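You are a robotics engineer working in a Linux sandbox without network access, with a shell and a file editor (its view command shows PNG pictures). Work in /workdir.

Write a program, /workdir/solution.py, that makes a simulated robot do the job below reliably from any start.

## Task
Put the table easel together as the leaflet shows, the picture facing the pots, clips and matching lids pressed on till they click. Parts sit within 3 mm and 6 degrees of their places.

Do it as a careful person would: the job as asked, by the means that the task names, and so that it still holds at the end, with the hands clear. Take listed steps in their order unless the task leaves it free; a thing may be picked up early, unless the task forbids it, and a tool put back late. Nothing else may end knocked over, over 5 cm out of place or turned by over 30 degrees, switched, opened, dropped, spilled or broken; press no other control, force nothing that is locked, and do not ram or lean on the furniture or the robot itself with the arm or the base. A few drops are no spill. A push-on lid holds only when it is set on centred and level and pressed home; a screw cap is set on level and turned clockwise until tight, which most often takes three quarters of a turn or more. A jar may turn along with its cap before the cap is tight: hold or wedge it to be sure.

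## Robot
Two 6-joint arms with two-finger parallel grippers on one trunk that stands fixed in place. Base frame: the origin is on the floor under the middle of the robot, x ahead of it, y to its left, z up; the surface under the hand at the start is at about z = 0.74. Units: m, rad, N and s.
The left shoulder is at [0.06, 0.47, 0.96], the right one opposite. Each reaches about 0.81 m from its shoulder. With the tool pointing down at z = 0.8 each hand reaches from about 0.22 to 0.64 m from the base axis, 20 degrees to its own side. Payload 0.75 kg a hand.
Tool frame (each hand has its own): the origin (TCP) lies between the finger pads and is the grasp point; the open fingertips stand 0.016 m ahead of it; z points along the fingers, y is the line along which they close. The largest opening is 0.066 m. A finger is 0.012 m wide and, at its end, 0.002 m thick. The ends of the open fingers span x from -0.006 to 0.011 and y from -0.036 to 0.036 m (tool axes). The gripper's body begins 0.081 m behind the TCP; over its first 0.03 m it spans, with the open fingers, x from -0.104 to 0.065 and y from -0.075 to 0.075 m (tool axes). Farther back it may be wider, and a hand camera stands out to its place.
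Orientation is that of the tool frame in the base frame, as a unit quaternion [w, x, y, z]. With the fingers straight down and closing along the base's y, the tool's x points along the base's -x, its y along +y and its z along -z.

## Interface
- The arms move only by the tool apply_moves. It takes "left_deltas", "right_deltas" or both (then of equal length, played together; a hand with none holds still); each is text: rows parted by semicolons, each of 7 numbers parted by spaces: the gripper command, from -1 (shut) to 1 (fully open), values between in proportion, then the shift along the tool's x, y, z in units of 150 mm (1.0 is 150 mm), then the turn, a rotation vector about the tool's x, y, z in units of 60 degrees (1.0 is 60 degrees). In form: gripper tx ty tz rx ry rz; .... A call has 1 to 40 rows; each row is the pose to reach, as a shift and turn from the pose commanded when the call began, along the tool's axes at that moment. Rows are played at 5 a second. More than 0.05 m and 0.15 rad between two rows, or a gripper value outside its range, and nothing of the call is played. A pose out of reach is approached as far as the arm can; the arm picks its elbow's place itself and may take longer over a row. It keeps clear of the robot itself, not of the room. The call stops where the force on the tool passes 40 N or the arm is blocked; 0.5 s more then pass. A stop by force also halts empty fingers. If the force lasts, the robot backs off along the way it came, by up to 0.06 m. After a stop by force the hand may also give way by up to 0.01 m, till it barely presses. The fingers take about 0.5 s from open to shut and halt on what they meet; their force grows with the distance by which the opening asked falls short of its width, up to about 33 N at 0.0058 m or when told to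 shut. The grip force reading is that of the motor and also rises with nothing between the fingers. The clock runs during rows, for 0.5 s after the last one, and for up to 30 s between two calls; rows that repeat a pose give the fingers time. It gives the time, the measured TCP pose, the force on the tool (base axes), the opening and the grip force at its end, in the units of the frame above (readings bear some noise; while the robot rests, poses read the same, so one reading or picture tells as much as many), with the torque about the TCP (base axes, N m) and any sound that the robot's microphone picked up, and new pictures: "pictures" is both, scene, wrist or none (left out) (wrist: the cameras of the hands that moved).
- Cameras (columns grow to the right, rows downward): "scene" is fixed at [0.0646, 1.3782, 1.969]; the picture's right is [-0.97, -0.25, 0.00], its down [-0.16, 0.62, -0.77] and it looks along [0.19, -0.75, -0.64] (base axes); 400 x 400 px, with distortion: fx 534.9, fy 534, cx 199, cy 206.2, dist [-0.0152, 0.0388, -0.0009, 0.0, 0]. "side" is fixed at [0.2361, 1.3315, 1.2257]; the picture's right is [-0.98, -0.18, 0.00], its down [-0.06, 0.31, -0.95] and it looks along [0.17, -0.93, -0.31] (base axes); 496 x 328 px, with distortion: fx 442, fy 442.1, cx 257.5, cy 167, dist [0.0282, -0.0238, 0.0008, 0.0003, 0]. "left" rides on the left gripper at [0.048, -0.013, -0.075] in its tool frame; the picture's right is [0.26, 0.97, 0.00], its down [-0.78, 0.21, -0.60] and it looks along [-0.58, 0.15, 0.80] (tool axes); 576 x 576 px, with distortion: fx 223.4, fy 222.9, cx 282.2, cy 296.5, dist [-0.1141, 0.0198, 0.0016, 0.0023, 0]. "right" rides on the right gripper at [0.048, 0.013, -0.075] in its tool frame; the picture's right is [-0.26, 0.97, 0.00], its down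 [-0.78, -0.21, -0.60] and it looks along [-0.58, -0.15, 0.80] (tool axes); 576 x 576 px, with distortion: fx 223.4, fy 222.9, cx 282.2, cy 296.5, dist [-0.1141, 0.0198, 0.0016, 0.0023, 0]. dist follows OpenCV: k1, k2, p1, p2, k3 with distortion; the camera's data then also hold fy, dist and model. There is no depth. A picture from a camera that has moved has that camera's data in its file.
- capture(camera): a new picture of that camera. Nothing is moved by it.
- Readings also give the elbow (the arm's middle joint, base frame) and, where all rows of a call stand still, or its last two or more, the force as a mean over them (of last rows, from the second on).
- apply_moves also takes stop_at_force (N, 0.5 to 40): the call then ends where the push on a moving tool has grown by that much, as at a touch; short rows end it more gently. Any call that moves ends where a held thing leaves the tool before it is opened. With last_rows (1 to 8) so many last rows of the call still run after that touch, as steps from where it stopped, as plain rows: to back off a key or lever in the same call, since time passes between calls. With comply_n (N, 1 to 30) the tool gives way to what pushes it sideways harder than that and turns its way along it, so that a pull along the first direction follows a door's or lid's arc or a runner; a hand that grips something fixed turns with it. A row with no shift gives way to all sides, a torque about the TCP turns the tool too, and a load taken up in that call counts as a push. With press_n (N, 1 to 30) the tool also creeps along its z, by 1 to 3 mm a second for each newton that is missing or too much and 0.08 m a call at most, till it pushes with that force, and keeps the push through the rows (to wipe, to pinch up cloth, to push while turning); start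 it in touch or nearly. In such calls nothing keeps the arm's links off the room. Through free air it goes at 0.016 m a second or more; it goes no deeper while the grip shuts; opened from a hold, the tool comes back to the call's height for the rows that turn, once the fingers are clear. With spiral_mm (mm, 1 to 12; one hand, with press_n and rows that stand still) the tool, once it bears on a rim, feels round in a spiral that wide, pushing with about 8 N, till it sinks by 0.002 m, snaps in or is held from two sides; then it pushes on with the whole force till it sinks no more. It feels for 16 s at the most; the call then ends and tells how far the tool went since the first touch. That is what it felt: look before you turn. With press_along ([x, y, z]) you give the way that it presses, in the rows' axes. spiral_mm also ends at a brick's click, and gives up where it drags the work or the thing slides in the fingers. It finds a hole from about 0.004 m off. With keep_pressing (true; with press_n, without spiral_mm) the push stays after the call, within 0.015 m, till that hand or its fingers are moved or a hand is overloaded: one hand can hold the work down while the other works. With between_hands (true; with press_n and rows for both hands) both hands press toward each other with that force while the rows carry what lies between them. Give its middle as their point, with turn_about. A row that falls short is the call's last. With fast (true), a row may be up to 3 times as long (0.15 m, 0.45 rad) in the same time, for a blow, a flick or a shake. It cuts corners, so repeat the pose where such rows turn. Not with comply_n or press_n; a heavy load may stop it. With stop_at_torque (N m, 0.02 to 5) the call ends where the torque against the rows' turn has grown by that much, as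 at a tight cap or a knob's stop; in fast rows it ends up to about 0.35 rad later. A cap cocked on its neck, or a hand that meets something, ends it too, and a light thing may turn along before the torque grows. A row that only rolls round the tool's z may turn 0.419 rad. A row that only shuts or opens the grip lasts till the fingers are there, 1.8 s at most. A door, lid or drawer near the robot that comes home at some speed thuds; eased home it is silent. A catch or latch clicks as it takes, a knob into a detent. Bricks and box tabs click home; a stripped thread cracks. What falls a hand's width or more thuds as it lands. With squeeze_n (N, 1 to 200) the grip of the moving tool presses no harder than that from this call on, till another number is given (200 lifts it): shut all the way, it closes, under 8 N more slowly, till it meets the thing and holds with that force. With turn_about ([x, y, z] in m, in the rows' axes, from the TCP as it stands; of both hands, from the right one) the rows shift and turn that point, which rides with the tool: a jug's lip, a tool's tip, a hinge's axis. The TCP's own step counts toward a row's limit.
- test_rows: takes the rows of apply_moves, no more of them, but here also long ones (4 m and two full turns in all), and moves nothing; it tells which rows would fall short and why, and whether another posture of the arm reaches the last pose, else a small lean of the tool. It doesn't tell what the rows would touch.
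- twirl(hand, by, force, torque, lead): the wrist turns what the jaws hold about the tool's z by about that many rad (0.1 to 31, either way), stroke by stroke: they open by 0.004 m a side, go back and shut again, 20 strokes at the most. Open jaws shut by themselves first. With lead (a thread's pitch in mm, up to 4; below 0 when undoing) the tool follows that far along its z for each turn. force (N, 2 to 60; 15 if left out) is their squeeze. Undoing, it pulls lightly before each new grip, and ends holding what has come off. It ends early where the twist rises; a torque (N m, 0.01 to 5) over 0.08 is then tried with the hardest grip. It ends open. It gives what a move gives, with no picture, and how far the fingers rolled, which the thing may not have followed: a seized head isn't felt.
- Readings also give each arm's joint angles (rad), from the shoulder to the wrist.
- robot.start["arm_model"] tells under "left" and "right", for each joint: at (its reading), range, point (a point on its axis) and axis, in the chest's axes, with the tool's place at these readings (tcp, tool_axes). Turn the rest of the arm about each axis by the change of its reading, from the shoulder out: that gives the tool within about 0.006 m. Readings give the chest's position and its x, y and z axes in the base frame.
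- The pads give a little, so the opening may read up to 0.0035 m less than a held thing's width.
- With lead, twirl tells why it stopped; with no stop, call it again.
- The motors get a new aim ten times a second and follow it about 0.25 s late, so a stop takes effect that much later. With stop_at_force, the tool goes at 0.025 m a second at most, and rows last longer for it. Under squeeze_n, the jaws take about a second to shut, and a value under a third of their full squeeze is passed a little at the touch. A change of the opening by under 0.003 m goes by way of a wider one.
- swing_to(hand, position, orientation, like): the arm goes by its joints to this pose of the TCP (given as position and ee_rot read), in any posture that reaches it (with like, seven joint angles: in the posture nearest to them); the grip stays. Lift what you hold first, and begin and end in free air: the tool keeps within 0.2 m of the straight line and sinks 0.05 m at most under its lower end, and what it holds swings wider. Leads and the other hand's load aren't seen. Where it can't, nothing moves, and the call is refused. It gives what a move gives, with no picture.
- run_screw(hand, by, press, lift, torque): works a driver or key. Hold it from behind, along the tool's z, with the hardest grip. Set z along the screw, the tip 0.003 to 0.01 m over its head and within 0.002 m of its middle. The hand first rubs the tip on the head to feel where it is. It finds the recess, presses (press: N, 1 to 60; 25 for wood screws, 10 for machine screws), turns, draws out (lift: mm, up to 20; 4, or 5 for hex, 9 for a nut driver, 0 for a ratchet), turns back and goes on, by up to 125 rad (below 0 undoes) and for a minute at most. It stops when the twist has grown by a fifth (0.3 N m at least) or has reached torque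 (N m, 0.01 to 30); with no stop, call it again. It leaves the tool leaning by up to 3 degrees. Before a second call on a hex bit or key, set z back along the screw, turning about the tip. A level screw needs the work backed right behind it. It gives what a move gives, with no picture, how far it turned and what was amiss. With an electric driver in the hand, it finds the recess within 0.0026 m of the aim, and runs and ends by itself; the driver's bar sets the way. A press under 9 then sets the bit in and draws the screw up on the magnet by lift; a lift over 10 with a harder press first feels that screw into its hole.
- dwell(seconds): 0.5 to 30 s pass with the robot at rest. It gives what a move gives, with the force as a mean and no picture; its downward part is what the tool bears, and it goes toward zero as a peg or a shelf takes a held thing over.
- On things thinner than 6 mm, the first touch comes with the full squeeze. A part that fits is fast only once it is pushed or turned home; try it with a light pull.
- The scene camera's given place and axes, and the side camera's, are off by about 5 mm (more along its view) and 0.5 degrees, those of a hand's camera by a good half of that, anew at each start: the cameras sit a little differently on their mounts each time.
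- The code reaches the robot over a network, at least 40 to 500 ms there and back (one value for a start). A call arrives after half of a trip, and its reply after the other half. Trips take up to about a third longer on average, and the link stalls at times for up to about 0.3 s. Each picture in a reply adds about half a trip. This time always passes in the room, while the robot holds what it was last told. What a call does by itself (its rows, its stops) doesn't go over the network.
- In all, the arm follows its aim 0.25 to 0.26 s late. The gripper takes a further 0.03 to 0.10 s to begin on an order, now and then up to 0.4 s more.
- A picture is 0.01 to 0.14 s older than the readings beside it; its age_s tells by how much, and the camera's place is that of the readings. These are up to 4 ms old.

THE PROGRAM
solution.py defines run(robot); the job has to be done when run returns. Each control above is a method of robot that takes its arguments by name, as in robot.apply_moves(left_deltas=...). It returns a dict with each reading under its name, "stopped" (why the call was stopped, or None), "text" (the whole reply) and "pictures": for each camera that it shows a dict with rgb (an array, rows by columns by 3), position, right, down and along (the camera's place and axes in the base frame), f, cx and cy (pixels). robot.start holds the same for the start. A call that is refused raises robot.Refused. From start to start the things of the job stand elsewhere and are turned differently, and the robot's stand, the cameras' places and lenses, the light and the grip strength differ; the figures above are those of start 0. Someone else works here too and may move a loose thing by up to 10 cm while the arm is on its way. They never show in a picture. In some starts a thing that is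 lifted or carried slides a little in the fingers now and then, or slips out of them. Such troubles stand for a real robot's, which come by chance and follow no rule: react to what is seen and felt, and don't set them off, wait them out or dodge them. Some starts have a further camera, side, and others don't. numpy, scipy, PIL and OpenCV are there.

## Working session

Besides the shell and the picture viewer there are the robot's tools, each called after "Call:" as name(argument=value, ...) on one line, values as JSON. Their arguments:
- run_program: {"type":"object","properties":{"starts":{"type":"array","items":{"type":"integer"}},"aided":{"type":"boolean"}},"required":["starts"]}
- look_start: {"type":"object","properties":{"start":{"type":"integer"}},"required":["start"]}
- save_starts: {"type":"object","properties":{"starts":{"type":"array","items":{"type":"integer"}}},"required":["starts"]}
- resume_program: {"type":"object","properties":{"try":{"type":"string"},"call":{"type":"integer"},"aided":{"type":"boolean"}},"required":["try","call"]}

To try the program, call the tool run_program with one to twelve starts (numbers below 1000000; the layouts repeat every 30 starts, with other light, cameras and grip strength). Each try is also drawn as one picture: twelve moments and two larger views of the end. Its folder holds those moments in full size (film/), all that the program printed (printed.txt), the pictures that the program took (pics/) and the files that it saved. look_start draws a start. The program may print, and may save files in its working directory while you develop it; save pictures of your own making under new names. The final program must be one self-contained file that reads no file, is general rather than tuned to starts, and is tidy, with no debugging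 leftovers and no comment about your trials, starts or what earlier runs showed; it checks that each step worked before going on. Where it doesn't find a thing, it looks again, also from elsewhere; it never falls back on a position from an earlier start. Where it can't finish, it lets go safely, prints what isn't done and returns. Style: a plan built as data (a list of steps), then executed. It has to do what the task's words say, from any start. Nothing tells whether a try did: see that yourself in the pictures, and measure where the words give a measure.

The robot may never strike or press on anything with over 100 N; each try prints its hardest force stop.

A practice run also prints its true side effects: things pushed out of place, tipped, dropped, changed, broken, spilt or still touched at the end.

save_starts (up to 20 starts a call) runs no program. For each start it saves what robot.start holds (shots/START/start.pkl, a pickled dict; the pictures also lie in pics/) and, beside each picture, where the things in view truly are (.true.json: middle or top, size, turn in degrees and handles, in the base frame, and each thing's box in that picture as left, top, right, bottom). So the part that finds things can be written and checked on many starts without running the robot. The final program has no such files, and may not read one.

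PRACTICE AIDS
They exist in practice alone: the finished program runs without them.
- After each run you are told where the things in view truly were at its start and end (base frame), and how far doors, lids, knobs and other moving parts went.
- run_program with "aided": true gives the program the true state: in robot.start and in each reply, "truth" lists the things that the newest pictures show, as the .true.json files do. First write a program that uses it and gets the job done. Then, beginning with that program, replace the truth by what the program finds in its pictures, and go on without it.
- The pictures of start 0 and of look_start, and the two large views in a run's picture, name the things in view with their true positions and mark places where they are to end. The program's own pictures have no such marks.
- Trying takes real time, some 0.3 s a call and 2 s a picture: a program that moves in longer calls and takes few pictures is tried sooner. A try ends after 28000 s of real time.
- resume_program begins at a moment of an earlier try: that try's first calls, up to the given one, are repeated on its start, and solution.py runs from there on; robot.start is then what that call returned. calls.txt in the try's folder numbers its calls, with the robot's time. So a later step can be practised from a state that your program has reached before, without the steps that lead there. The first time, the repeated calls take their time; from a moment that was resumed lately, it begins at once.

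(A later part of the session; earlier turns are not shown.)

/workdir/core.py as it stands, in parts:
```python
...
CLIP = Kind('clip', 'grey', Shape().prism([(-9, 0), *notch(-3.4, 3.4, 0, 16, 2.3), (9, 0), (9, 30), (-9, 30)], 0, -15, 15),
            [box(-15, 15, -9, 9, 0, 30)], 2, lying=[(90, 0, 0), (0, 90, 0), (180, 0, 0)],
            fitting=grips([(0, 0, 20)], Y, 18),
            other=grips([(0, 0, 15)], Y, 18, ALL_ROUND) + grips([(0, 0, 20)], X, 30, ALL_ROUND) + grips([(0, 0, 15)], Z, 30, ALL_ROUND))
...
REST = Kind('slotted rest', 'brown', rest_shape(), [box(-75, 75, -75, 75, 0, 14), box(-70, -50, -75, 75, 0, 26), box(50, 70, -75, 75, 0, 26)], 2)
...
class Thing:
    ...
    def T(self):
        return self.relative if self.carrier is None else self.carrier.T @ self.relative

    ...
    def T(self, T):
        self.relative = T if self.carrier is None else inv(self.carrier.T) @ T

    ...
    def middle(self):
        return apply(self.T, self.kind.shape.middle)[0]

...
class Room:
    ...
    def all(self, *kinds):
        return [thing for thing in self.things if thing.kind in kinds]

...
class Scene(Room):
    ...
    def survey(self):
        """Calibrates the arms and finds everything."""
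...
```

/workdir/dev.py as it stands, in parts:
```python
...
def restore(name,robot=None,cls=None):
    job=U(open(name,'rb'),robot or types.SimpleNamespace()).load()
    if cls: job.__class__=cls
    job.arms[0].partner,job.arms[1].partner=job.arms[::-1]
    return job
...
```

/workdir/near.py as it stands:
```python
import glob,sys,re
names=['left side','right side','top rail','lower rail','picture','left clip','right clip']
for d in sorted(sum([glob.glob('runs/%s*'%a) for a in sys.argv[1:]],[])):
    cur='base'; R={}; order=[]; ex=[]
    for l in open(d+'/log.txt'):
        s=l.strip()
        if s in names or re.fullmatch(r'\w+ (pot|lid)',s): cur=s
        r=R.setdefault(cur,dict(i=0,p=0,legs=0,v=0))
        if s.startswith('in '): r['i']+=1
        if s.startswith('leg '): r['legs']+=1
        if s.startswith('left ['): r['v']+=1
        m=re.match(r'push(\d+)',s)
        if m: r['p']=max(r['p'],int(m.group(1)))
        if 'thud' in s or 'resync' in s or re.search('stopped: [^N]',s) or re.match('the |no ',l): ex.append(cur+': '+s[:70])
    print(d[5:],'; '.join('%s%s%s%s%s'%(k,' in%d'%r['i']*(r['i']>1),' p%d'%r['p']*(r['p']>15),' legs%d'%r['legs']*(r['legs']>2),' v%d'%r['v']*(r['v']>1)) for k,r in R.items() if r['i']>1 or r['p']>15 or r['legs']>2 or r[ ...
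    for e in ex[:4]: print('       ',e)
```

Call:
run_program(starts=[60,33,34,35,37,39,70,46,48,51])

```text
start 60: the program ran to its end; ended at 718 s after 427 calls; force stops 0; side effects: none; picture: runs/051_start60/film.png
truly, at the start (base frame, m): easel base middle [0.438, 0.041, 0.75], turned -92.0 degrees; green easel side middle [0.505, -0.204, 0.833], turned -89.0 degrees; green easel side middle [0.506, -0.274, 0.833], turned -89.0 degrees; orange cross rail middle [0.29, 0.259, 0.757], turned -85.0 degrees; orange cross rail middle [0.551, 0.375, 0.757], turned 119.0 degrees; picture board middle [0.511, 0.344, 0.828], turned -73.0 degrees; yellow paint pot middle [0.671, -0.292, 0.762], turned 22.0 degrees; red paint pot middle [0.412, -0.136, 0.762], turned 108.0 degrees; brown paint pot middle [0.389, -0.249, 0.762], turned -18.0 degrees; black picture clip middle [0.615, 0.216, 0.755], turned -111.0 degrees; black picture clip middle [0.372, 0.461, 0.755], turned -168.0 degrees; yellow pot lid middle [0.221, 0.157, 0.746], turned -146.0 degrees; red pot lid middle [0.267, 0.013, 0.746], turned 0.0 degrees; brown pot lid middle [0.28, -0.119, 0.746], turned -168.0 degrees; slotted rest middle [0.461, 0.329, 0.753], turned -73.0 degrees; slotted block middle [0.517, -0.239, 0.755], turned -89.0 degrees
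truly, at the end (base frame, m): easel base middle [0.419, 0.057, 0.75], turned -43.0 degrees; green easel side middle [0.373, 0.14, 0.823], turned -44.0 degrees; green easel side middle [0.504, 0.016, 0.823], turned -43.0 degrees; orange cross rail middle [0.459, 0.1, 0.895], turned 137.0 degrees; orange cross rail middle [0.41, 0.047, 0.779], turned -43.0 degrees; picture board middle [0.432, 0.071, 0.856], turned -43.0 degrees; yellow paint pot middle [0.317, 0.059, 0.768], turned 64.0 degrees; red paint pot middle [0.373, 0.008, 0.768], turned 168.0 degrees; brown paint pot middle [0.427, -0.044, 0.768], turned -44.0 degrees; black picture clip middle [0.488, 0.042, 0.922], turned -44.0 degrees; black picture clip middle [0.4, 0.125, 0.922], turned 137.0 degrees; yellow pot lid middle [0.317, 0.059, 0.789], turned -174.0 degrees; red pot lid middle [0.373, 0.008, 0.789], turned 62.0 degrees; brown pot lid middle [0.427, -0.044, 0.789], turned 132.0 degrees; slotted rest middle [0.461, 0.329, 0.753], turned -73.0 degrees; slotted block middle [0.517, -0.239, 0.755], turned -89.0 degrees
END not done: [] cpu 117

start 33: the program ran to its end; ended at 840 s after 522 calls; force stops 0; side effects: none; picture: runs/051_start33/film.png
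truly, at the start (base frame, m): easel base middle [0.548, -0.072, 0.75], turned 169.0 degrees; green easel side middle [0.444, -0.395, 0.833], turned -80.0 degrees; green easel side middle [0.456, -0.464, 0.833], turned -80.0 degrees; orange cross rail middle [0.334, 0.307, 0.757], turned 78.0 degrees; orange cross rail middle [0.432, 0.232, 0.771], turned -112.0 degrees; picture board middle [0.529, 0.193, 0.828], turned -112.0 degrees; yellow paint pot middle [0.308, -0.35, 0.762], turned 30.0 degrees; red paint pot middle [0.527, -0.267, 0.762], turned -172.0 degrees; brown paint pot middle [0.389, -0.289, 0.762], turned -54.0 degrees; black picture clip middle [0.321, 0.054, 0.755], turned 118.0 degrees; black picture clip middle [0.346, 0.123, 0.755], turned 115.0 degrees; yellow pot lid middle [0.6, -0.305, 0.746], turned 49.0 degrees; red pot lid middle [0.342, -0.215, 0.746], turned 88.0 degrees; brown pot lid middle [0.357, -0.131, 0.746], turned 70.0 degrees; slotted rest middle [0.481, 0.212, 0.753], turned -112.0 degrees; slotted block middle [0.461, -0.427, 0.755], turned -80.0 degrees
truly, at the end (base frame, m): easel base middle [0.393, -0.117, 0.75], turned -81.0 degrees; green easel side middle [0.436, -0.201, 0.823], turned -82.0 degrees; green easel side middle [0.408, -0.023, 0.823], turned -82.0 degrees; orange cross rail middle [0.38, -0.119, 0.779], turned 99.0 degrees; orange cross rail middle [0.452, -0.108, 0.895], turned -81.0 degrees; picture board middle [0.412, -0.112, 0.856], turned -81.0 degrees; yellow paint pot middle [0.316, -0.053, 0.768], turned 103.0 degrees; red paint pot middle [0.327, -0.126, 0.768], turned -72.0 degrees; brown paint pot middle [0.338, -0.201, 0.768], turned 46.0 degrees; black picture clip middle [0.42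, -0.05, 0.922], turned -82.0 degrees; black picture clip middle [0.438, -0.169, 0.922], turned -81.0 degrees; yellow pot lid middle [0.316, -0.053, 0.789], turned 86.0 degrees; red pot lid middle [0.327, -0.126, 0.789], turned 142.0 degrees; brown pot lid middle [0.338, -0.201, 0.789], turned 124.0 degrees; slotted block middle [0.46, -0.427, 0.755], turned -80.0 degrees; slotted rest middle [0.48, 0.212, 0.753], turned -112.0 degrees
END not done: [] cpu 156

start 34: the program ran to its end; ended at 826 s after 417 calls; force stops 0; side effects: none; picture: runs/051_start34/film.png
truly, at the start (base frame, m): easel base middle [0.523, 0.041, 0.75], turned 3.0 degrees; green easel side middle [0.48, -0.25, 0.833], turned -93.0 degrees; green easel side middle [0.477, -0.32, 0.833], turned -93.0 degrees; orange cross rail middle [0.467, 0.303, 0.771], turned -88.0 degrees; orange cross rail middle [0.247, 0.215, 0.757], turned -88.0 degrees; picture board middle [0.519, 0.305, 0.828], turned -88.0 degrees; yellow paint pot middle [0.362, -0.306, 0.762], turned -34.0 degrees; red paint pot middle [0.32, -0.126, 0.762], turned -27.0 degrees; brown paint pot middle [0.613, -0.184, 0.762], turned 69.0 degrees; black picture clip middle [0.329, 0.316, 0.755], turned 55.0 degrees; black picture clip middle [0.577, 0.3, 0.755], turned 179.0 degrees; yellow pot lid middle [0.634, -0.319, 0.746], turned -61.0 degrees; red pot lid middle [0.465, -0.132, 0.746], turned -145.0 degrees; brown pot lid middle [0.271, -0.229, 0.746], turned 66.0 degrees; slotted rest middle [0.467, 0.303, 0.753], turned -88.0 degrees; slotted block middle [0.489, -0.285, 0.755], turned -93.0 degrees
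truly, at the end (base frame, m): easel base middle [0.461, 0.039, 0.75], turned -26.0 degrees; green easel side middle [0.394, 0.105, 0.823], turned -26.0 degrees; green easel side middle [0.555, 0.026, 0.823], turned -26.0 degrees; orange cross rail middle [0.456, 0.028, 0.779], turned -26.0 degrees; orange cross rail middle [0.488, 0.093, 0.895], turned 154.0 degrees; picture board middle [0.47, 0.056, 0.856], turned -26.0 degrees; yellow paint pot middle [0.365, 0.013, 0.768], turned 53.0 degrees; red paint pot middle [0.433, -0.021, 0.768], turned -60.0 degrees; brown paint pot middle [0.5, -0.054, 0.768], turned 75.0 degrees; black picture clip middle [0.532, 0.045, 0.922], turned 153.0 degrees; black picture clip middle [0.425, 0.098, 0.922], turned 154.0 degrees; yellow pot lid middle [0.365, 0.013, 0.789], turned 32.0 degrees; red pot lid middle [0.433, -0.021, 0.789], turned 174.0 degrees; brown pot lid middle [0.5, -0.054, 0.789], turned -7.0 degrees; slotted rest middle [0.467, 0.303, 0.753], turned -88.0 degrees; slotted block middle [0.489, -0.285, 0.755], turned -93.0 degrees
the clip is not in its place
END not done: [] cpu 124

start 35: the program ran to its end; ended at 815 s after 424 calls; force stops 0; side effects: none; picture: runs/051_start35/film.png
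truly, at the start (base frame, m): easel base middle [0.37, 0.073, 0.75], turned -102.0 degrees; green easel side middle [0.442, -0.203, 0.833], turned -89.0 degrees; green easel side middle [0.444, -0.273, 0.833], turned -89.0 degrees; orange cross rail middle [0.354, 0.383, 0.757], turned 97.0 degrees; orange cross rail middle [0.613, 0.156, 0.757], turned 88.0 degrees; picture board middle [0.511, 0.368, 0.828], turned -75.0 degrees; yellow paint pot middle [0.552, 0.057, 0.762], turned -102.0 degrees; red paint pot middle [0.31, -0.13, 0.762], turned -25.0 degrees; brown paint pot middle [0.244, -0.147, 0.762], turned -77.0 degrees; black picture clip middle [0.294, 0.276, 0.755], turned -42.0 degrees; black picture clip middle [0.259, 0.409, 0.755], turned 54.0 degrees; yellow pot lid middle [0.363, -0.358, 0.746], turned 120.0 degrees; red pot lid middle [0.394, -0.471, 0.746], turned -138.0 degrees; brown pot lid middle [0.275, -0.23, 0.746], turned -124.0 degrees; slotted rest middle [0.461, 0.354, 0.753], turned -75.0 degrees; slotted block middle [0.454, -0.237, 0.755], turned -89.0 degrees
truly, at the end (base frame, m): easel base middle [0.369, 0.048, 0.75], turned -55.0 degrees; green easel side middle [0.341, 0.139, 0.823], turned -55.0 degrees; green easel side middle [0.444, -0.009, 0.823], turned -55.0 degrees; orange cross rail middle [0.418, 0.083, 0.895], turned -55.0 degrees; orange cross rail middle [0.358, 0.04, 0.779], turned 125.0 degrees; picture board middle [0.384, 0.06, 0.856], turned -55.0 degrees; yellow paint pot middle [0.271, 0.071, 0.768], turned 46.0 degrees; red paint pot middle [0.313, 0.009, 0.768], turned 43.0 degrees; brown paint pot middle [0.355, -0.051, 0.768], turned 4.0 degrees; black picture clip middle [0.433, 0.02, 0.922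], turned -55.0 degrees; black picture clip middle [0.364, 0.119, 0.922], turned -55.0 degrees; yellow pot lid middle [0.271, 0.071, 0.789], turned -176.0 degrees; red pot lid middle [0.313, 0.009, 0.789], turned -13.0 degrees; brown pot lid middle [0.355, -0.051, 0.789], turned -46.0 degrees; slotted rest middle [0.461, 0.354, 0.753], turned -75.0 degrees; slotted block middle [0.461, -0.236, 0.755], turned -91.0 degrees
END not done: [] cpu 128

start 37: the program ran to its end; ended at 755 s after 458 calls; force stops 0; side effects: none; picture: runs/051_start37/film.png
truly, at the start (base frame, m): easel base middle [0.569, -0.005, 0.75], turned 179.0 degrees; green easel side middle [0.497, -0.254, 0.833], turned -86.0 degrees; green easel side middle [0.502, -0.324, 0.833], turned -86.0 degrees; orange cross rail middle [0.38, 0.323, 0.757], turned 122.0 degrees; orange cross rail middle [0.717, 0.314, 0.757], turned 82.0 degrees; picture board middle [0.637, 0.256, 0.828], turned -111.0 degrees; yellow paint pot middle [0.387, -0.186, 0.762], turned -105.0 degrees; red paint pot middle [0.358, -0.057, 0.762], turned 43.0 degrees; brown paint pot middle [0.302, -0.366, 0.762], turned 86.0 degrees; black picture clip middle [0.299, 0.028, 0.755], turned -127.0 degrees; black picture clip middle [0.36, 0.136, 0.755], turned 37.0 degrees; yellow pot lid middle [0.607, -0.475, 0.746], turned 48.0 degrees; red pot lid middle [0.536, -0.449, 0.746], turned 86.0 degrees; brown pot lid middle [0.5, -0.524, 0.746], turned -4.0 degrees; slotted block middle [0.51, -0.289, 0.755], turned -86.0 degrees; slotted rest middle [0.589, 0.275, 0.753], turned -111.0 degrees
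truly, at the end (base frame, m): easel base middle [0.489, 0.024, 0.75], turned -32.0 degrees; green easel side middle [0.429, 0.096, 0.823], turned -32.0 degrees; green easel side middle [0.581, 0.001, 0.823], turned -32.0 degrees; orange cross rail middle [0.521, 0.075, 0.895], turned 148.0 degrees; orange cross rail middle [0.483, 0.012, 0.779], turned 148.0 degrees; picture board middle [0.5, 0.039, 0.856], turned -32.0 degrees; yellow paint pot middle [0.39, 0.006, 0.768], turned -48.0 degrees; red paint pot middle [0.454, -0.033, 0.768], turned -21.0 degrees; brown paint pot middle [0.516, -0.074, 0.768], turned 1.0 degrees; black picture clip middle [0.459, 0.087, 0.922], turned 148.0 degrees; black picture clip middle [0.56, 0.023, 0.922], turned -33.0 degrees; yellow pot lid middle [0.39, 0.006, 0.789], turned 152.0 degrees; red pot lid middle [0.454, -0.033, 0.789], turned 83.0 degrees; brown pot lid middle [0.516, -0.074, 0.789], turned 23.0 degrees; slotted block middle [0.51, -0.288, 0.755], turned -86.0 degrees
END not done: [] cpu 144

start 39: the program ran to its end; ended at 604 s after 387 calls; force stops 0; side effects: none; picture: runs/051_start39/film.png
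truly, at the start (base frame, m): easel base middle [0.49, 0.068, 0.75], turned -92.0 degrees; green easel side middle [0.495, -0.194, 0.833], turned -89.0 degrees; green easel side middle [0.496, -0.264, 0.833], turned -89.0 degrees; orange cross rail middle [0.58, 0.332, 0.757], turned 93.0 degrees; orange cross rail middle [0.342, 0.237, 0.757], turned -178.0 degrees; picture board middle [0.491, 0.356, 0.828], turned -91.0 degrees; yellow paint pot middle [0.342, -0.187, 0.762], turned 105.0 degrees; red paint pot middle [0.4, -0.114, 0.762], turned 42.0 degrees; brown paint pot middle [0.712, -0.231, 0.762], turned -128.0 degrees; black picture clip middle [0.302, 0.305, 0.755], turned -55.0 degrees; black picture clip middle [0.317, 0.076, 0.755], turned 92.0 degrees; yellow pot lid middle [0.262, -0.194, 0.746], turned 99.0 degrees; red pot lid middle [0.287, -0.028, 0.746], turned 168.0 degrees; brown pot lid middle [0.515, -0.365, 0.746], turned 29.0 degrees; slotted rest middle [0.439, 0.357, 0.753], turned -91.0 degrees; slotted block middle [0.507, -0.228, 0.755], turned -89.0 degrees
truly, at the end (base frame, m): easel base middle [0.489, 0.025, 0.75], turned -24.0 degrees; green easel side middle [0.418, 0.088, 0.823], turned -24.0 degrees; green easel side middle [0.583, 0.016, 0.823], turned -23.0 degrees; orange cross rail middle [0.483, 0.013, 0.779], turned -24.0 degrees; orange cross rail middle [0.513, 0.08, 0.895], turned -24.0 degrees; picture board middle [0.496, 0.043, 0.856], turned -24.0 degrees; yellow paint pot middle [0.394, -0.006, 0.768], turned 170.0 degrees; red paint pot middle [0.462, -0.037, 0.768], turned 10.0 degrees; brown paint pot middle [0.531, -0.066, 0.768], turned -85.0 degrees; black picture clip middle [0.448, 0.083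, 0.922], turned -24.0 degrees; black picture clip middle [0.558, 0.035, 0.922], turned 157.0 degrees; yellow pot lid middle [0.394, -0.006, 0.789], turned 165.0 degrees; red pot lid middle [0.462, -0.037, 0.789], turned 113.0 degrees; brown pot lid middle [0.531, -0.066, 0.789], turned 37.0 degrees; slotted rest middle [0.438, 0.357, 0.753], turned -91.0 degrees; slotted block middle [0.506, -0.228, 0.755], turned -89.0 degrees
END not done: [] cpu 115

start 70: the program ran to its end; ended at 720 s after 444 calls; force stops 0; side effects: none; picture: runs/051_start70/film.png
truly, at the start (base frame, m): easel base middle [0.52, 0.076, 0.75], turned 176.0 degrees; green easel side middle [0.58, -0.178, 0.833], turned -87.0 degrees; green easel side middle [0.583, -0.248, 0.833], turned -87.0 degrees; orange cross rail middle [0.63, 0.313, 0.757], turned -122.0 degrees; orange cross rail middle [0.296, 0.241, 0.757], turned -89.0 degrees; picture board middle [0.585, 0.363, 0.828], turned -104.0 degrees; yellow paint pot middle [0.344, -0.245, 0.762], turned -146.0 degrees; red paint pot middle [0.689, -0.084, 0.762], turned -3.0 degrees; brown paint pot middle [0.476, -0.319, 0.762], turned -81.0 degrees; black picture clip middle [0.409, 0.377, 0.755], turned 127.0 degrees; black picture clip middle [0.361, 0.467, 0.755], turned 5.0 degrees; yellow pot lid middle [0.442, -0.148, 0.746], turned -120.0 degrees; red pot lid middle [0.459, -0.224, 0.746], turned 15.0 degrees; brown pot lid middle [0.352, -0.159, 0.746], turned 90.0 degrees; slotted rest middle [0.534, 0.375, 0.753], turned -104.0 degrees
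truly, at the end (base frame, m): easel base middle [0.442, 0.048, 0.75], turned -48.0 degrees; green easel side middle [0.403, 0.134, 0.823], turned -48.0 degrees; green easel side middle [0.524, 0.001, 0.823], turned -48.0 degrees; orange cross rail middle [0.432, 0.039, 0.779], turned 132.0 degrees; orange cross rail middle [0.486, 0.088, 0.895], turned 132.0 degrees; picture board middle [0.455, 0.061, 0.856], turned -48.0 degrees; yellow paint pot middle [0.342, 0.058, 0.768], turned -105.0 degrees; red paint pot middle [0.393, 0.003, 0.768], turned 76.0 degrees; brown paint pot middle [0.443, -0.053, 0.768], turned -85.0 degrees; black picture clip middle [0.428, 0.117, 0.922], turned -47.0 degrees; black picture clip middle [0.509, 0.029, 0.922], turned 132.0 degrees; yellow pot lid middle [0.342, 0.058, 0.789], turned -63.0 degrees; red pot lid middle [0.393, 0.003, 0.789], turned 89.0 degrees; brown pot lid middle [0.443, -0.053, 0.789], turned 43.0 degrees; slotted rest middle [0.534, 0.375, 0.753], turned -104.0 degrees
the clip is not in its place
END not done: [] cpu 137

start 46: the program ran to its end; ended at 1343 s after 912 calls; force stops 3, the hardest at 40 N; side effects: none; picture: runs/051_start46/film.png
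truly, at the start (base frame, m): easel base middle [0.451, -0.071, 0.75], turned -89.0 degrees; green easel side middle [0.525, -0.269, 0.833], turned -111.0 degrees; green easel side middle [0.5, -0.335, 0.833], turned -111.0 degrees; orange cross rail middle [0.658, 0.126, 0.757], turned -105.0 degrees; orange cross rail middle [0.308, 0.121, 0.757], turned -98.0 degrees; picture board middle [0.573, 0.275, 0.828], turned -88.0 degrees; yellow paint pot middle [0.398, -0.478, 0.762], turned -160.0 degrees; red paint pot middle [0.374, -0.34, 0.762], turned 116.0 degrees; brown paint pot middle [0.599, -0.162, 0.762], turned -18.0 degrees; black picture clip middle [0.632, 0.292, 0.755], turned 15.0 degrees; black picture clip middle [0.392, 0.358, 0.755], turned 43.0 degrees; yellow pot lid middle [0.597, -0.443, 0.746], turned -128.0 degrees; red pot lid middle [0.36, -0.25, 0.746], turned 119.0 degrees; brown pot lid middle [0.285, -0.192, 0.746], turned 166.0 degrees; slotted block middle [0.523, -0.306, 0.755], turned -111.0 degrees
truly, at the end (base frame, m): easel base middle [0.455, -0.003, 0.75], turned -21.0 degrees; green easel side middle [0.381, 0.057, 0.824], turned -21.0 degrees; green easel side middle [0.549, -0.008, 0.824], turned -21.0 degrees; orange cross rail middle [0.45, -0.016, 0.78], turned 159.0 degrees; orange cross rail middle [0.475, 0.053, 0.895], turned -21.0 degrees; picture board middle [0.486, 0.004, 0.847], turned -22.0 degrees; yellow paint pot middle [0.398, -0.478, 0.762], turned -160.0 degrees; red paint pot middle [0.374, -0.34, 0.762], turned 116.0 degrees; brown paint pot middle [0.599, -0.162, 0.762], turned -18.0 degrees; black picture clip middle [0.312, 0.188, 0.755], turned 24.0 degrees; black picture clip middle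 [0.43, 0.05, 0.901], turned -22.0 degrees; yellow pot lid middle [0.597, -0.443, 0.746], turned -128.0 degrees; red pot lid middle [0.36, -0.25, 0.746], turned 119.0 degrees; brown pot lid middle [0.285, -0.192, 0.746], turned 166.0 degrees; slotted block middle [0.524, -0.305, 0.755], turned -111.0 degrees; slotted rest middle [0.521, 0.273, 0.753], turned -88.0 degrees
the left clip does not go in
   #282 apply_moves stopped: stopped in row 4 (left hand): the force on the tool passed its limit at 40 N (the readings are from after the stop); the 
   #339 apply_moves stopped: stopped in row 3 (left hand): the force on the tool passed its limit at 40 N (the readings are from after the stop); the 
the right clip does not go in
the clip is not where it was set down
the right clip does not go in
   #866 apply_moves stopped: stopped in row 3 (left hand): the force on the tool passed its limit at 40 N (the readings are from after the stop); the 
the right clip does not go in
END not done: ['right clip', 'yellow pot', 'red pot', 'brown pot', 'yellow lid', 'red lid', 'brown lid'] cpu 206

start 48: the program ran to its end; ended at 714 s after 441 calls; force stops 0; side effects: none; picture: runs/051_start48/film.png
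truly, at the start (base frame, m): easel base middle [0.568, -0.023, 0.75], turned 97.0 degrees; green easel side middle [0.657, -0.227, 0.833], turned -96.0 degrees; green easel side middle [0.649, -0.297, 0.833], turned -96.0 degrees; orange cross rail middle [0.372, 0.193, 0.757], turned 90.0 degrees; orange cross rail middle [0.342, 0.232, 0.757], turned -92.0 degrees; picture board middle [0.692, 0.282, 0.828], turned -59.0 degrees; yellow paint pot middle [0.36, -0.326, 0.762], turned 80.0 degrees; red paint pot middle [0.369, -0.067, 0.762], turned 12.0 degrees; brown paint pot middle [0.416, -0.437, 0.762], turned -162.0 degrees; black picture clip middle [0.367, -0.009, 0.755], turned -67.0 degrees; black picture clip middle [0.45, 0.159, 0.755], turned 16.0 degrees; yellow pot lid middle [0.339, -0.458, 0.746], turned 63.0 degrees; red pot lid middle [0.457, -0.256, 0.746], turned -82.0 degrees; brown pot lid middle [0.716, -0.458, 0.746], turned -85.0 degrees; slotted block middle [0.664, -0.263, 0.755], turned -96.0 degrees
truly, at the end (base frame, m): easel base middle [0.426, -0.075, 0.75], turned -88.0 degrees; green easel side middle [0.452, 0.016, 0.823], turned -88.0 degrees; green easel side middle [0.459, -0.164, 0.823], turned -88.0 degrees; orange cross rail middle [0.413, -0.076, 0.779], turned -88.0 degrees; orange cross rail middle [0.486, -0.072, 0.895], turned -88.0 degrees; picture board middle [0.445, -0.073, 0.856], turned -88.0 degrees; yellow paint pot middle [0.357, -0.002, 0.768], turned 100.0 degrees; red paint pot middle [0.359, -0.078, 0.768], turned 44.0 degrees; brown paint pot middle [0.361, -0.153, 0.768], turned -38.0 degrees; black picture clip middle [0.465, -0.133, 0.922], turned -87.0 degrees; black picture clip middle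 [0.461, -0.013, 0.922], turned -88.0 degrees; yellow pot lid middle [0.357, -0.002, 0.789], turned 110.0 degrees; red pot lid middle [0.359, -0.078, 0.789], turned -19.0 degrees; brown pot lid middle [0.361, -0.153, 0.789], turned -31.0 degrees
END not done: [] cpu 149

start 51: the program ran to its end; ended at 842 s after 430 calls; force stops 0; side effects: none; picture: runs/051_start51/film.png
truly, at the start (base frame, m): easel base middle [0.571, 0.046, 0.75], turned -2.0 degrees; green easel side middle [0.623, -0.137, 0.833], turned -115.0 degrees; green easel side middle [0.594, -0.201, 0.833], turned -115.0 degrees; orange cross rail middle [0.641, 0.293, 0.757], turned -76.0 degrees; orange cross rail middle [0.5, 0.313, 0.771], turned -76.0 degrees; picture board middle [0.601, 0.339, 0.828], turned -76.0 degrees; yellow paint pot middle [0.367, -0.059, 0.762], turned 0.0 degrees; red paint pot middle [0.324, 0.109, 0.762], turned -69.0 degrees; brown paint pot middle [0.427, -0.346, 0.762], turned 78.0 degrees; black picture clip middle [0.405, 0.405, 0.755], turned -87.0 degrees; black picture clip middle [0.358, 0.188, 0.755], turned -55.0 degrees; yellow pot lid middle [0.547, -0.321, 0.746], turned -33.0 degrees; red pot lid middle [0.374, -0.163, 0.746], turned 180.0 degrees; brown pot lid middle [0.473, -0.163, 0.746], turned 133.0 degrees; slotted rest middle [0.55, 0.326, 0.753], turned -76.0 degrees
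truly, at the end (base frame, m): easel base middle [0.492, 0.058, 0.75], turned -32.0 degrees; green easel side middle [0.584, 0.035, 0.823], turned -32.0 degrees; green easel side middle [0.432, 0.131, 0.823], turned -32.0 degrees; orange cross rail middle [0.485, 0.047, 0.779], turned -32.0 degrees; orange cross rail middle [0.524, 0.109, 0.895], turned 148.0 degrees; picture board middle [0.503, 0.074, 0.856], turned -32.0 degrees; yellow paint pot middle [0.394, 0.042, 0.768], turned 24.0 degrees; red paint pot middle [0.456, 0.0, 0.768], turned -43.0 degrees; brown paint pot middle [0.521, -0.039, 0.768], turned 138.0 degrees; black picture clip middle [0.462, 0.121, 0.922], turned 148.0 degrees; black picture clip middle [0.564, 0.057, 0.922], turned -33.0 degrees; yellow pot lid middle [0.394, 0.042, 0.789], turned 55.0 degrees; red pot lid middle [0.456, 0.0, 0.789], turned 132.0 degrees; brown pot lid middle [0.521, -0.039, 0.789], turned 129.0 degrees; slotted rest middle [0.549, 0.326, 0.753], turned -76.0 degrees
END not done: [] cpu 139
```

```bash
cd /workdir; python3 near.py 051; awk '/^picture/{f=1} f' runs/051_start46/log.txt | grep -v "close\|line \|width" | cut -c1-150 | head -50
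```

```text
051_start33 right side in2
051_start34 
        left clip: the clip is not in its place
051_start35 yellow pot in2; red lid in2
051_start37 right side in2; top rail in3
051_start39 
051_start46 left side v2; left clip in5 p20 legs3; right clip in32 p20 legs15
        left clip: the left clip does not go in
        left clip: #282 apply_moves stopped: stopped in row 4 (left hand): the force on t
        right clip: #339 apply_moves stopped: stopped in row 3 (left hand): the force on t
        right clip: the right clip does not go in
051_start48 
051_start51 brown pot v2
051_start60 yellow lid in2
051_start70 brown pot in2; brown lid in2
        left clip: the clip is not in its place
picture
  leg picture [0.58 0.28 0.75] left [  0.   0. 132.] lean 20 variant 0 [ 0.47 -0.    0.78] True None
  #184 confirm picture True [ -0.8  -1.0   0.0 | -0.6  -0.0   0.1]
  #186 confirm picture True [ -0.1   0.0  -0.0 |  0.2  -0.0  -0.0]
    look   [[0.8, 1.4, 28.9], [0.8, 2.1, 26.0]] [0.1 0.9 0.2] [-15.4  19.7  -5.9] [0.86 0.82 0.77 0.92]
    in     [[-0.8, 1.3, 1.5], [-0.8, 0.7, 1.0]] [ 0.   0.2 -0.2] [-2.7  2.8  5. ] []
    look   [[0.6, 1.1, 0.1], [0.6, 0.2, -0.1]] [-0.1  0.1 -0.3] [-2.7  2.8  5. ] [0.84 0.75 0.77 0.89]
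    down   [[-1.2, 0.2, -0.2], [-1.2, 0.8, -0.2]] [0.1 0.  0.2] [-8.4 10.8  4.8] []
    ease   [[0.4, -0.6, -0.6], [0.4, -0.1, -0.2]] [-0.  -0.1  0.2] [-12.8  14.5   0.7] []
    left [-0.5  0.6 -0.1  0.1  0.4  0.6] [ 0.6 -0.1  0.4  0.  -0.4  0.3] [ 0.7 -1.  -0.8 -0.5 -0.2 -0.2] [np.float64(0.9)]
left clip
  leg clip [0.66 0.3  0.76] left [ 0.  0. 20.] lean 40 variant 1 [0.42 0.05 0.91] True None
  #210 confirm clip True [  0.6   0.5  -0.0 |  1.0  -0.3  -0.1]
  #212 confirm clip True [ -0.2   0.1   0.1 | -0.1   0.1   0.2]
    look   [[-1.6, 0.4, 38.2], [-1.7, 1.0, 37.9]] [-0.3  0.6  1.2] [ 1.  -1.  -9.8] [0.94 0.9  0.69]
    in     [[-0.2, 1.6, 15.9], [-0.2, 1.5, 15.7]] [ 0.1  0.4 -0.1] [ 1.  -1.5  9.8] []
    look   [[-1.0, -0.2, 15.7], [-1.0, 0.1, 15.5]] [0.9 0.4 0.5] [ 1.  -1.5  9.8] [0.94 0.9  0.7 ]
    down   [[-1.8, 6.1, 15.1], [-1.8, 5.9, 14.3]] [ 1.   1.6 -0.5] [-3.8  3.9 16.5] []
    push5  [[-2.4, 4.2, 15.1], [-2.5, 3.9, 14.3]] [ 0.9  1.5 -0.5] [-4.7  8.2 15.6] []
    push10 [[-2.5, 3.5, 14.9], [-2.5, 3.4, 14.1]] [ 1.   1.5 -0.3] [-4.3 10.1 19.4] []
    push15 [[-2.6, 2.7, 14.0], [-2.6, 2.5, 13.2]] [ 0.8  1.6 -0.5] [ 5.3 -0.2 29.8] []
    push20 [[-2.5, 1.0, 13.8], [-2.5, 0.8, 13.0]] [ 0.4  1.5 -0.3] [ 1.6  4.5 29.5] []
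    look   [[-3.0, 3.0, 37.7], [-3.1, 3.1, 38.4]] [-1.5 -1.3  0.1] [ 0.4 -1.  -9.3] [0.88 0.89 0.67]
    in     [[-0.7, 0.6, 16.6], [-0.7, 0.5, 16.3]] [ 0.2  0.6 -0.2] [0.4 1.1 9.3] []
    look   [[-2.7, 0.3, 11.4], [-2.7, 0.2, 11.3]] [ 0.6  0.2 -0.1] [0.4 1.1 9.3] [0.88 0.81 0.64]
    down   [[-1.6, 4.2, 11.3], [-1.7, 4.1, 10.6]] [ 0.6  1.3 -0.3] [-0.7  1.2 15.5] []
    push5  [[-2.4, 2.5, 11.3], [-2.4, 2.4, 10.5]] [ 0.5  1.4 -0.2] [ 1.6  0.2 17.7] []
    push10 [[-2.5, 1.8, 11.1], [-2.5, 1.6, 10.4]] [ 0.3  1.3 -0.4] [ 1.2  3.  20.3] []
    push15 [[-2.4, 0.3, 10.8], [-2.4, 0.2, 10.2]] [ 0.3  1.1 -0.2] [-0.2  6.2 22. ] []
    push20 [[-2.9, -1.1, 10.8], [-2.9, -1.2, 10.2]] [-0.   1.2 -0.2] [ 5.2  2.4 28.6] []
    look   [[-4.4, -0.9, 43.4], [-4.4, -1.4, 43.8]] [-1.6 -0.7 -1. ] [ 0.7 -0.8 -9.1] [0.89 0.83 0.68]
    in     [[-0.2, 1.7, 16.6], [-0.2, 1.8, 16.3]] [0.4 0.5 0.1] [-0.1  0.8 10.3] []
    look   [[-2.8, 1.3, 12.1], [-2.8, 1.2, 12.0]] [-0.6  0.1 -0.2] [-0.1  0.8 10.3] [0.89 0.84 0.69]
    down   [[-3.1, 3.7, 12.3], [-3.1, 3.6, 11.6]] [ 1.   1.4 -0.2] [-1.1  4.  15.2] []
    push5  [[-3.3, 2.6, 12.2], [-3.3, 2.4, 11.5]] [ 0.8  1.2 -0.5] [-4.9  8.2 15.4] []
    push10 [[-3.7, 0.8, 11.7], [-3.7, 0.8, 11.0]] [ 0.6  1.3 -0. ] [ 0.6  3.8 21.3] []
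    push15 [[-3.7, -0.7, 11.3], [-3.7, -0.8, 10.8]] [ 0.4  1.1 -0.2] [ 1.2  5.  22.6] []
    push20 [[-3.7, -2.8, 11.0], [-3.7, -2.8, 10.3]] [0.3 1.2 0.1] [ 6.5 -0.9 29.8] []
    look   [[-3.9, -2.4, 41.2], [-3.9, -2.2, 42.3]] [-0.6 -2.   0.4] [ 0.5 -1.1 -9.3] [0.9  0.83 0.7 ]
    in     [[-0.2, 1.2, 16.4], [-0.2, 1.1, 16.3]] [ 0.2  0.3 -0.3] [ 0.  -1.3 10.1] []
    look   [[-1.3, -0.3, 15.7], [-1.3, -0.3, 15.6]] [ 0.4  0.1 -0. ] [ 0.  -1.3 10.1] [0.89 0.83 0.54]
    down   [[-2.0, 4.6, 15.6], [-2.0, 4.3, 14.8]] [ 0.6  1.6 -0.7] [-4.1  5.7 16.9] []
    push5  [[-2.9, 5.0, 15.4], [-2.9, 4.7, 14.6]] [ 0.7  1.4 -0.6] [-4.7  5.8 17.6] []
    push10 [[-2.9, 3.2, 15.0], [-2.9, 3.0, 14.3]] [ 0.4  1.5 -0.4] [ 0.5  2.3 20.3] []
    push15 [[-3.2, 1.8, 14.8], [-3.2, 1.8, 14.0]] [ 0.5  1.5 -0.1] [-1.1  6.9 24.8] []
    push20 [[-3.3, -2.0, 13.7], [-3.3, -2.2, 13.0]] [-0.   1.3 -0.3] [ 0.  11.4 26.3] []
the left clip does not go in
left clip
  leg clip [0.43 0.06 1.02] left [ 0.  0. 20.] lean 40 variant 0 [0.31 0.26 0.74] False None
   #282 apply_moves stopped: stopped in row 4 (left hand): the force on the tool passed its limit at 40 N (the readings are from after the stop); the 
```

```bash
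cd /workdir; ls runs/051_start46/o_2[0-4]*; grep -n "clip" runs/051_start46/log.txt | head -8 | cut -c1-150; python3 - <<'E'
from dev import *
import glob
j=restore(glob.glob('runs/051_start46/ck_*survey.pkl')[0],cls=Job)
for t in j.all(CLIP,REST): print(t.kind.name,t.T[:3,3].round(3),t.middle.round(3),t.T[:3,2].round(2),t.T[:3,0].round(2),np.round(t.quality,2))
import cv2
fs=sorted(glob.glob('runs/051_start46/o_2[12]*.jpg'))[:4]; print(fs)
ims=[cv2.imread(f) for f in fs]
cv2.imwrite('v/a.png',np.vstack([np.hstack(ims[:2]),ims[3]]))
E
```

```text
runs/051_start46/o_202.jpg
runs/051_start46/o_208.jpg
runs/051_start46/o_210.jpg
runs/051_start46/o_212.jpg
runs/051_start46/o_221.jpg
runs/051_start46/o_227.jpg
runs/051_start46/o_235.jpg
runs/051_start46/o_241.jpg
runs/051_start46/o_249.jpg
85:left clip
86:  leg clip [0.66 0.3  0.76] left [ 0.  0. 20.] lean 40 variant 1 [0.42 0.05 0.91] True None
87:  #210 confirm clip True [  0.6   0.5  -0.0 |  1.0  -0.3  -0.1]
88:  #212 confirm clip True [ -0.2   0.1   0.1 | -0.1   0.1   0.2]
134:the left clip does not go in
135:left clip
136:  leg clip [0.43 0.06 1.02] left [ 0.  0. 20.] lean 40 variant 0 [0.31 0.26 0.74] False None
138:  #285 confirm clip True [  1.0  -2.1  -0.6 | -0.4   1.2  -2.2]
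slotted rest [0.533 0.274 0.741] [0.533 0.273 0.754] [-0.01 -0.    1.  ] [ 0.03 -1.   -0.  ] [1.06]
clip [0.403 0.358 0.74 ] [0.403 0.358 0.755] [ 0. -0.  1.] [ 0.72  0.69 -0.  ] [1.02]
clip [0.657 0.296 0.755] [0.642 0.292 0.755] [-0.96 -0.27 -0.  ] [-0.  0. -1.] [0.82 0.73 0.63 0.6  0.59]
['runs/051_start46/o_210.jpg', 'runs/051_start46/o_212.jpg', 'runs/051_start46/o_221.jpg', 'runs/051_start46/o_227.jpg']
```

View /workdir/v/a.png

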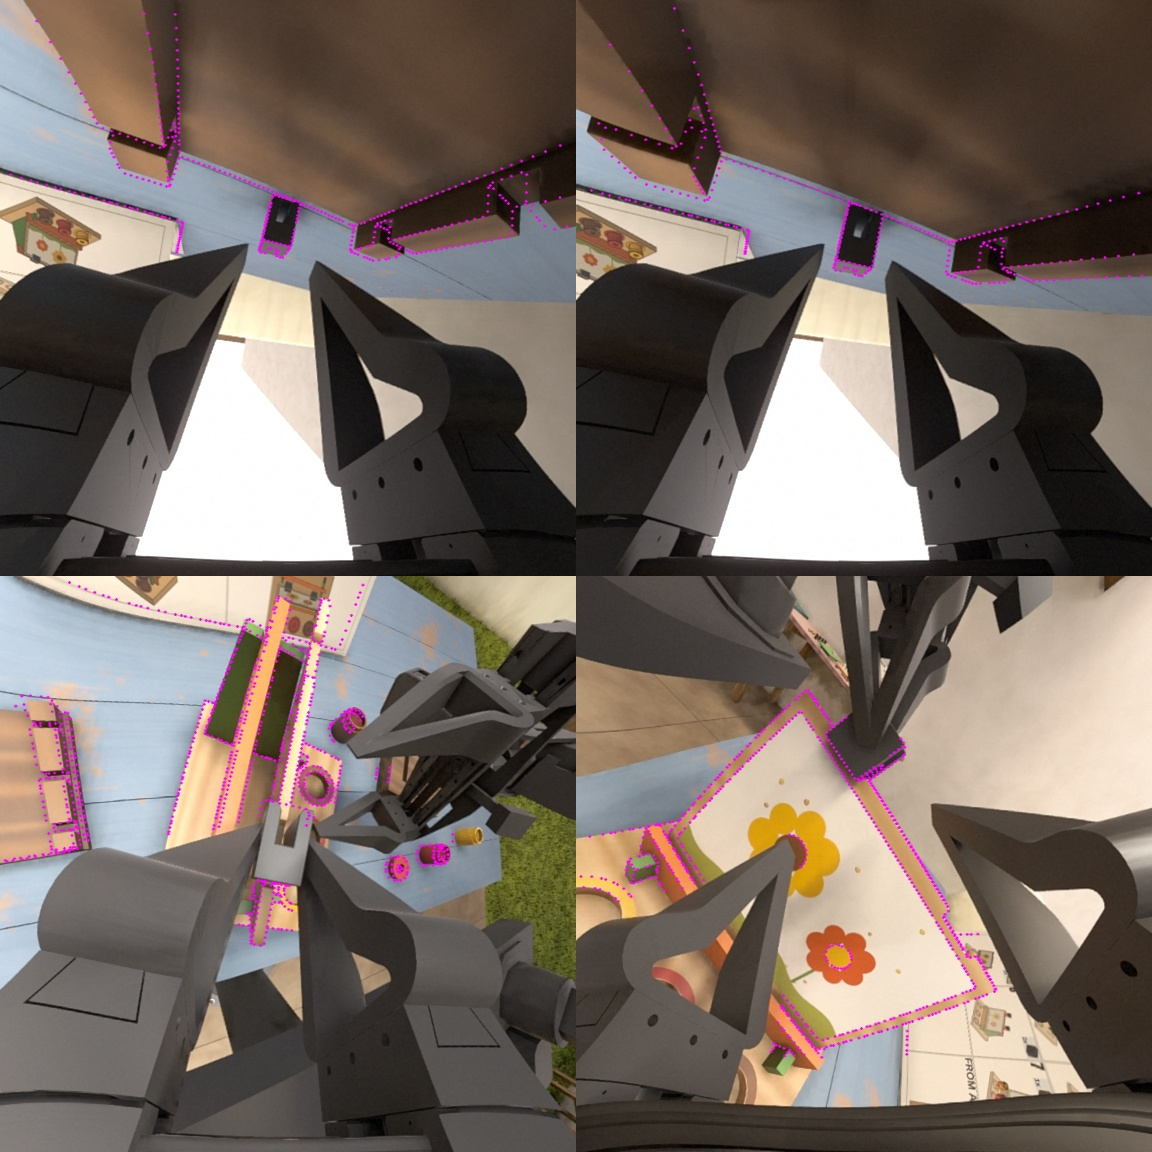

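```bash
cd /workdir && ls && wc -l src/*
```

```text
__pycache__
an1.py
an2.py
base.py
build.py
cal005.py
cal012.pkl
campose005.pkl
colours.pkl
core.py
dev.py
devrun.py
ed.py
ex.py
feas.py
feas2.py
fitarm.py
fitbase.py
fitdim.py
hov.py
layouts.py
meas.py
mk.sh
mka.sh
mkscenes.py
mont.py
near.py
o1.txt
o2.txt
off.py
paper.py
pics
pm.py
runs
scenes
shots
sol_037.py
solution.py
src
start0
stuck
t1.py
t10.py
t11.py
t12.py
t2.py
t3.py
t4.py
t5.py
t6.py
t7.py
t8.py
t9.py
v
why.py
z.py
   108 src/a_pose.py
    69 src/b_kin.py
   109 src/c_shape.py
   204 src/d_parts.py
   122 src/e_view.py
   122 src/f_match.py
   149 src/f_seek.py
   179 src/g_arm.py
   206 src/h_room.py
   174 src/i_scene.py
   212 src/j_plan.py
   166 src/k_hand.py
   117 src/k_insert.py
   122 src/k_relay.py
   292 src/l_job.py
  2351 total
```

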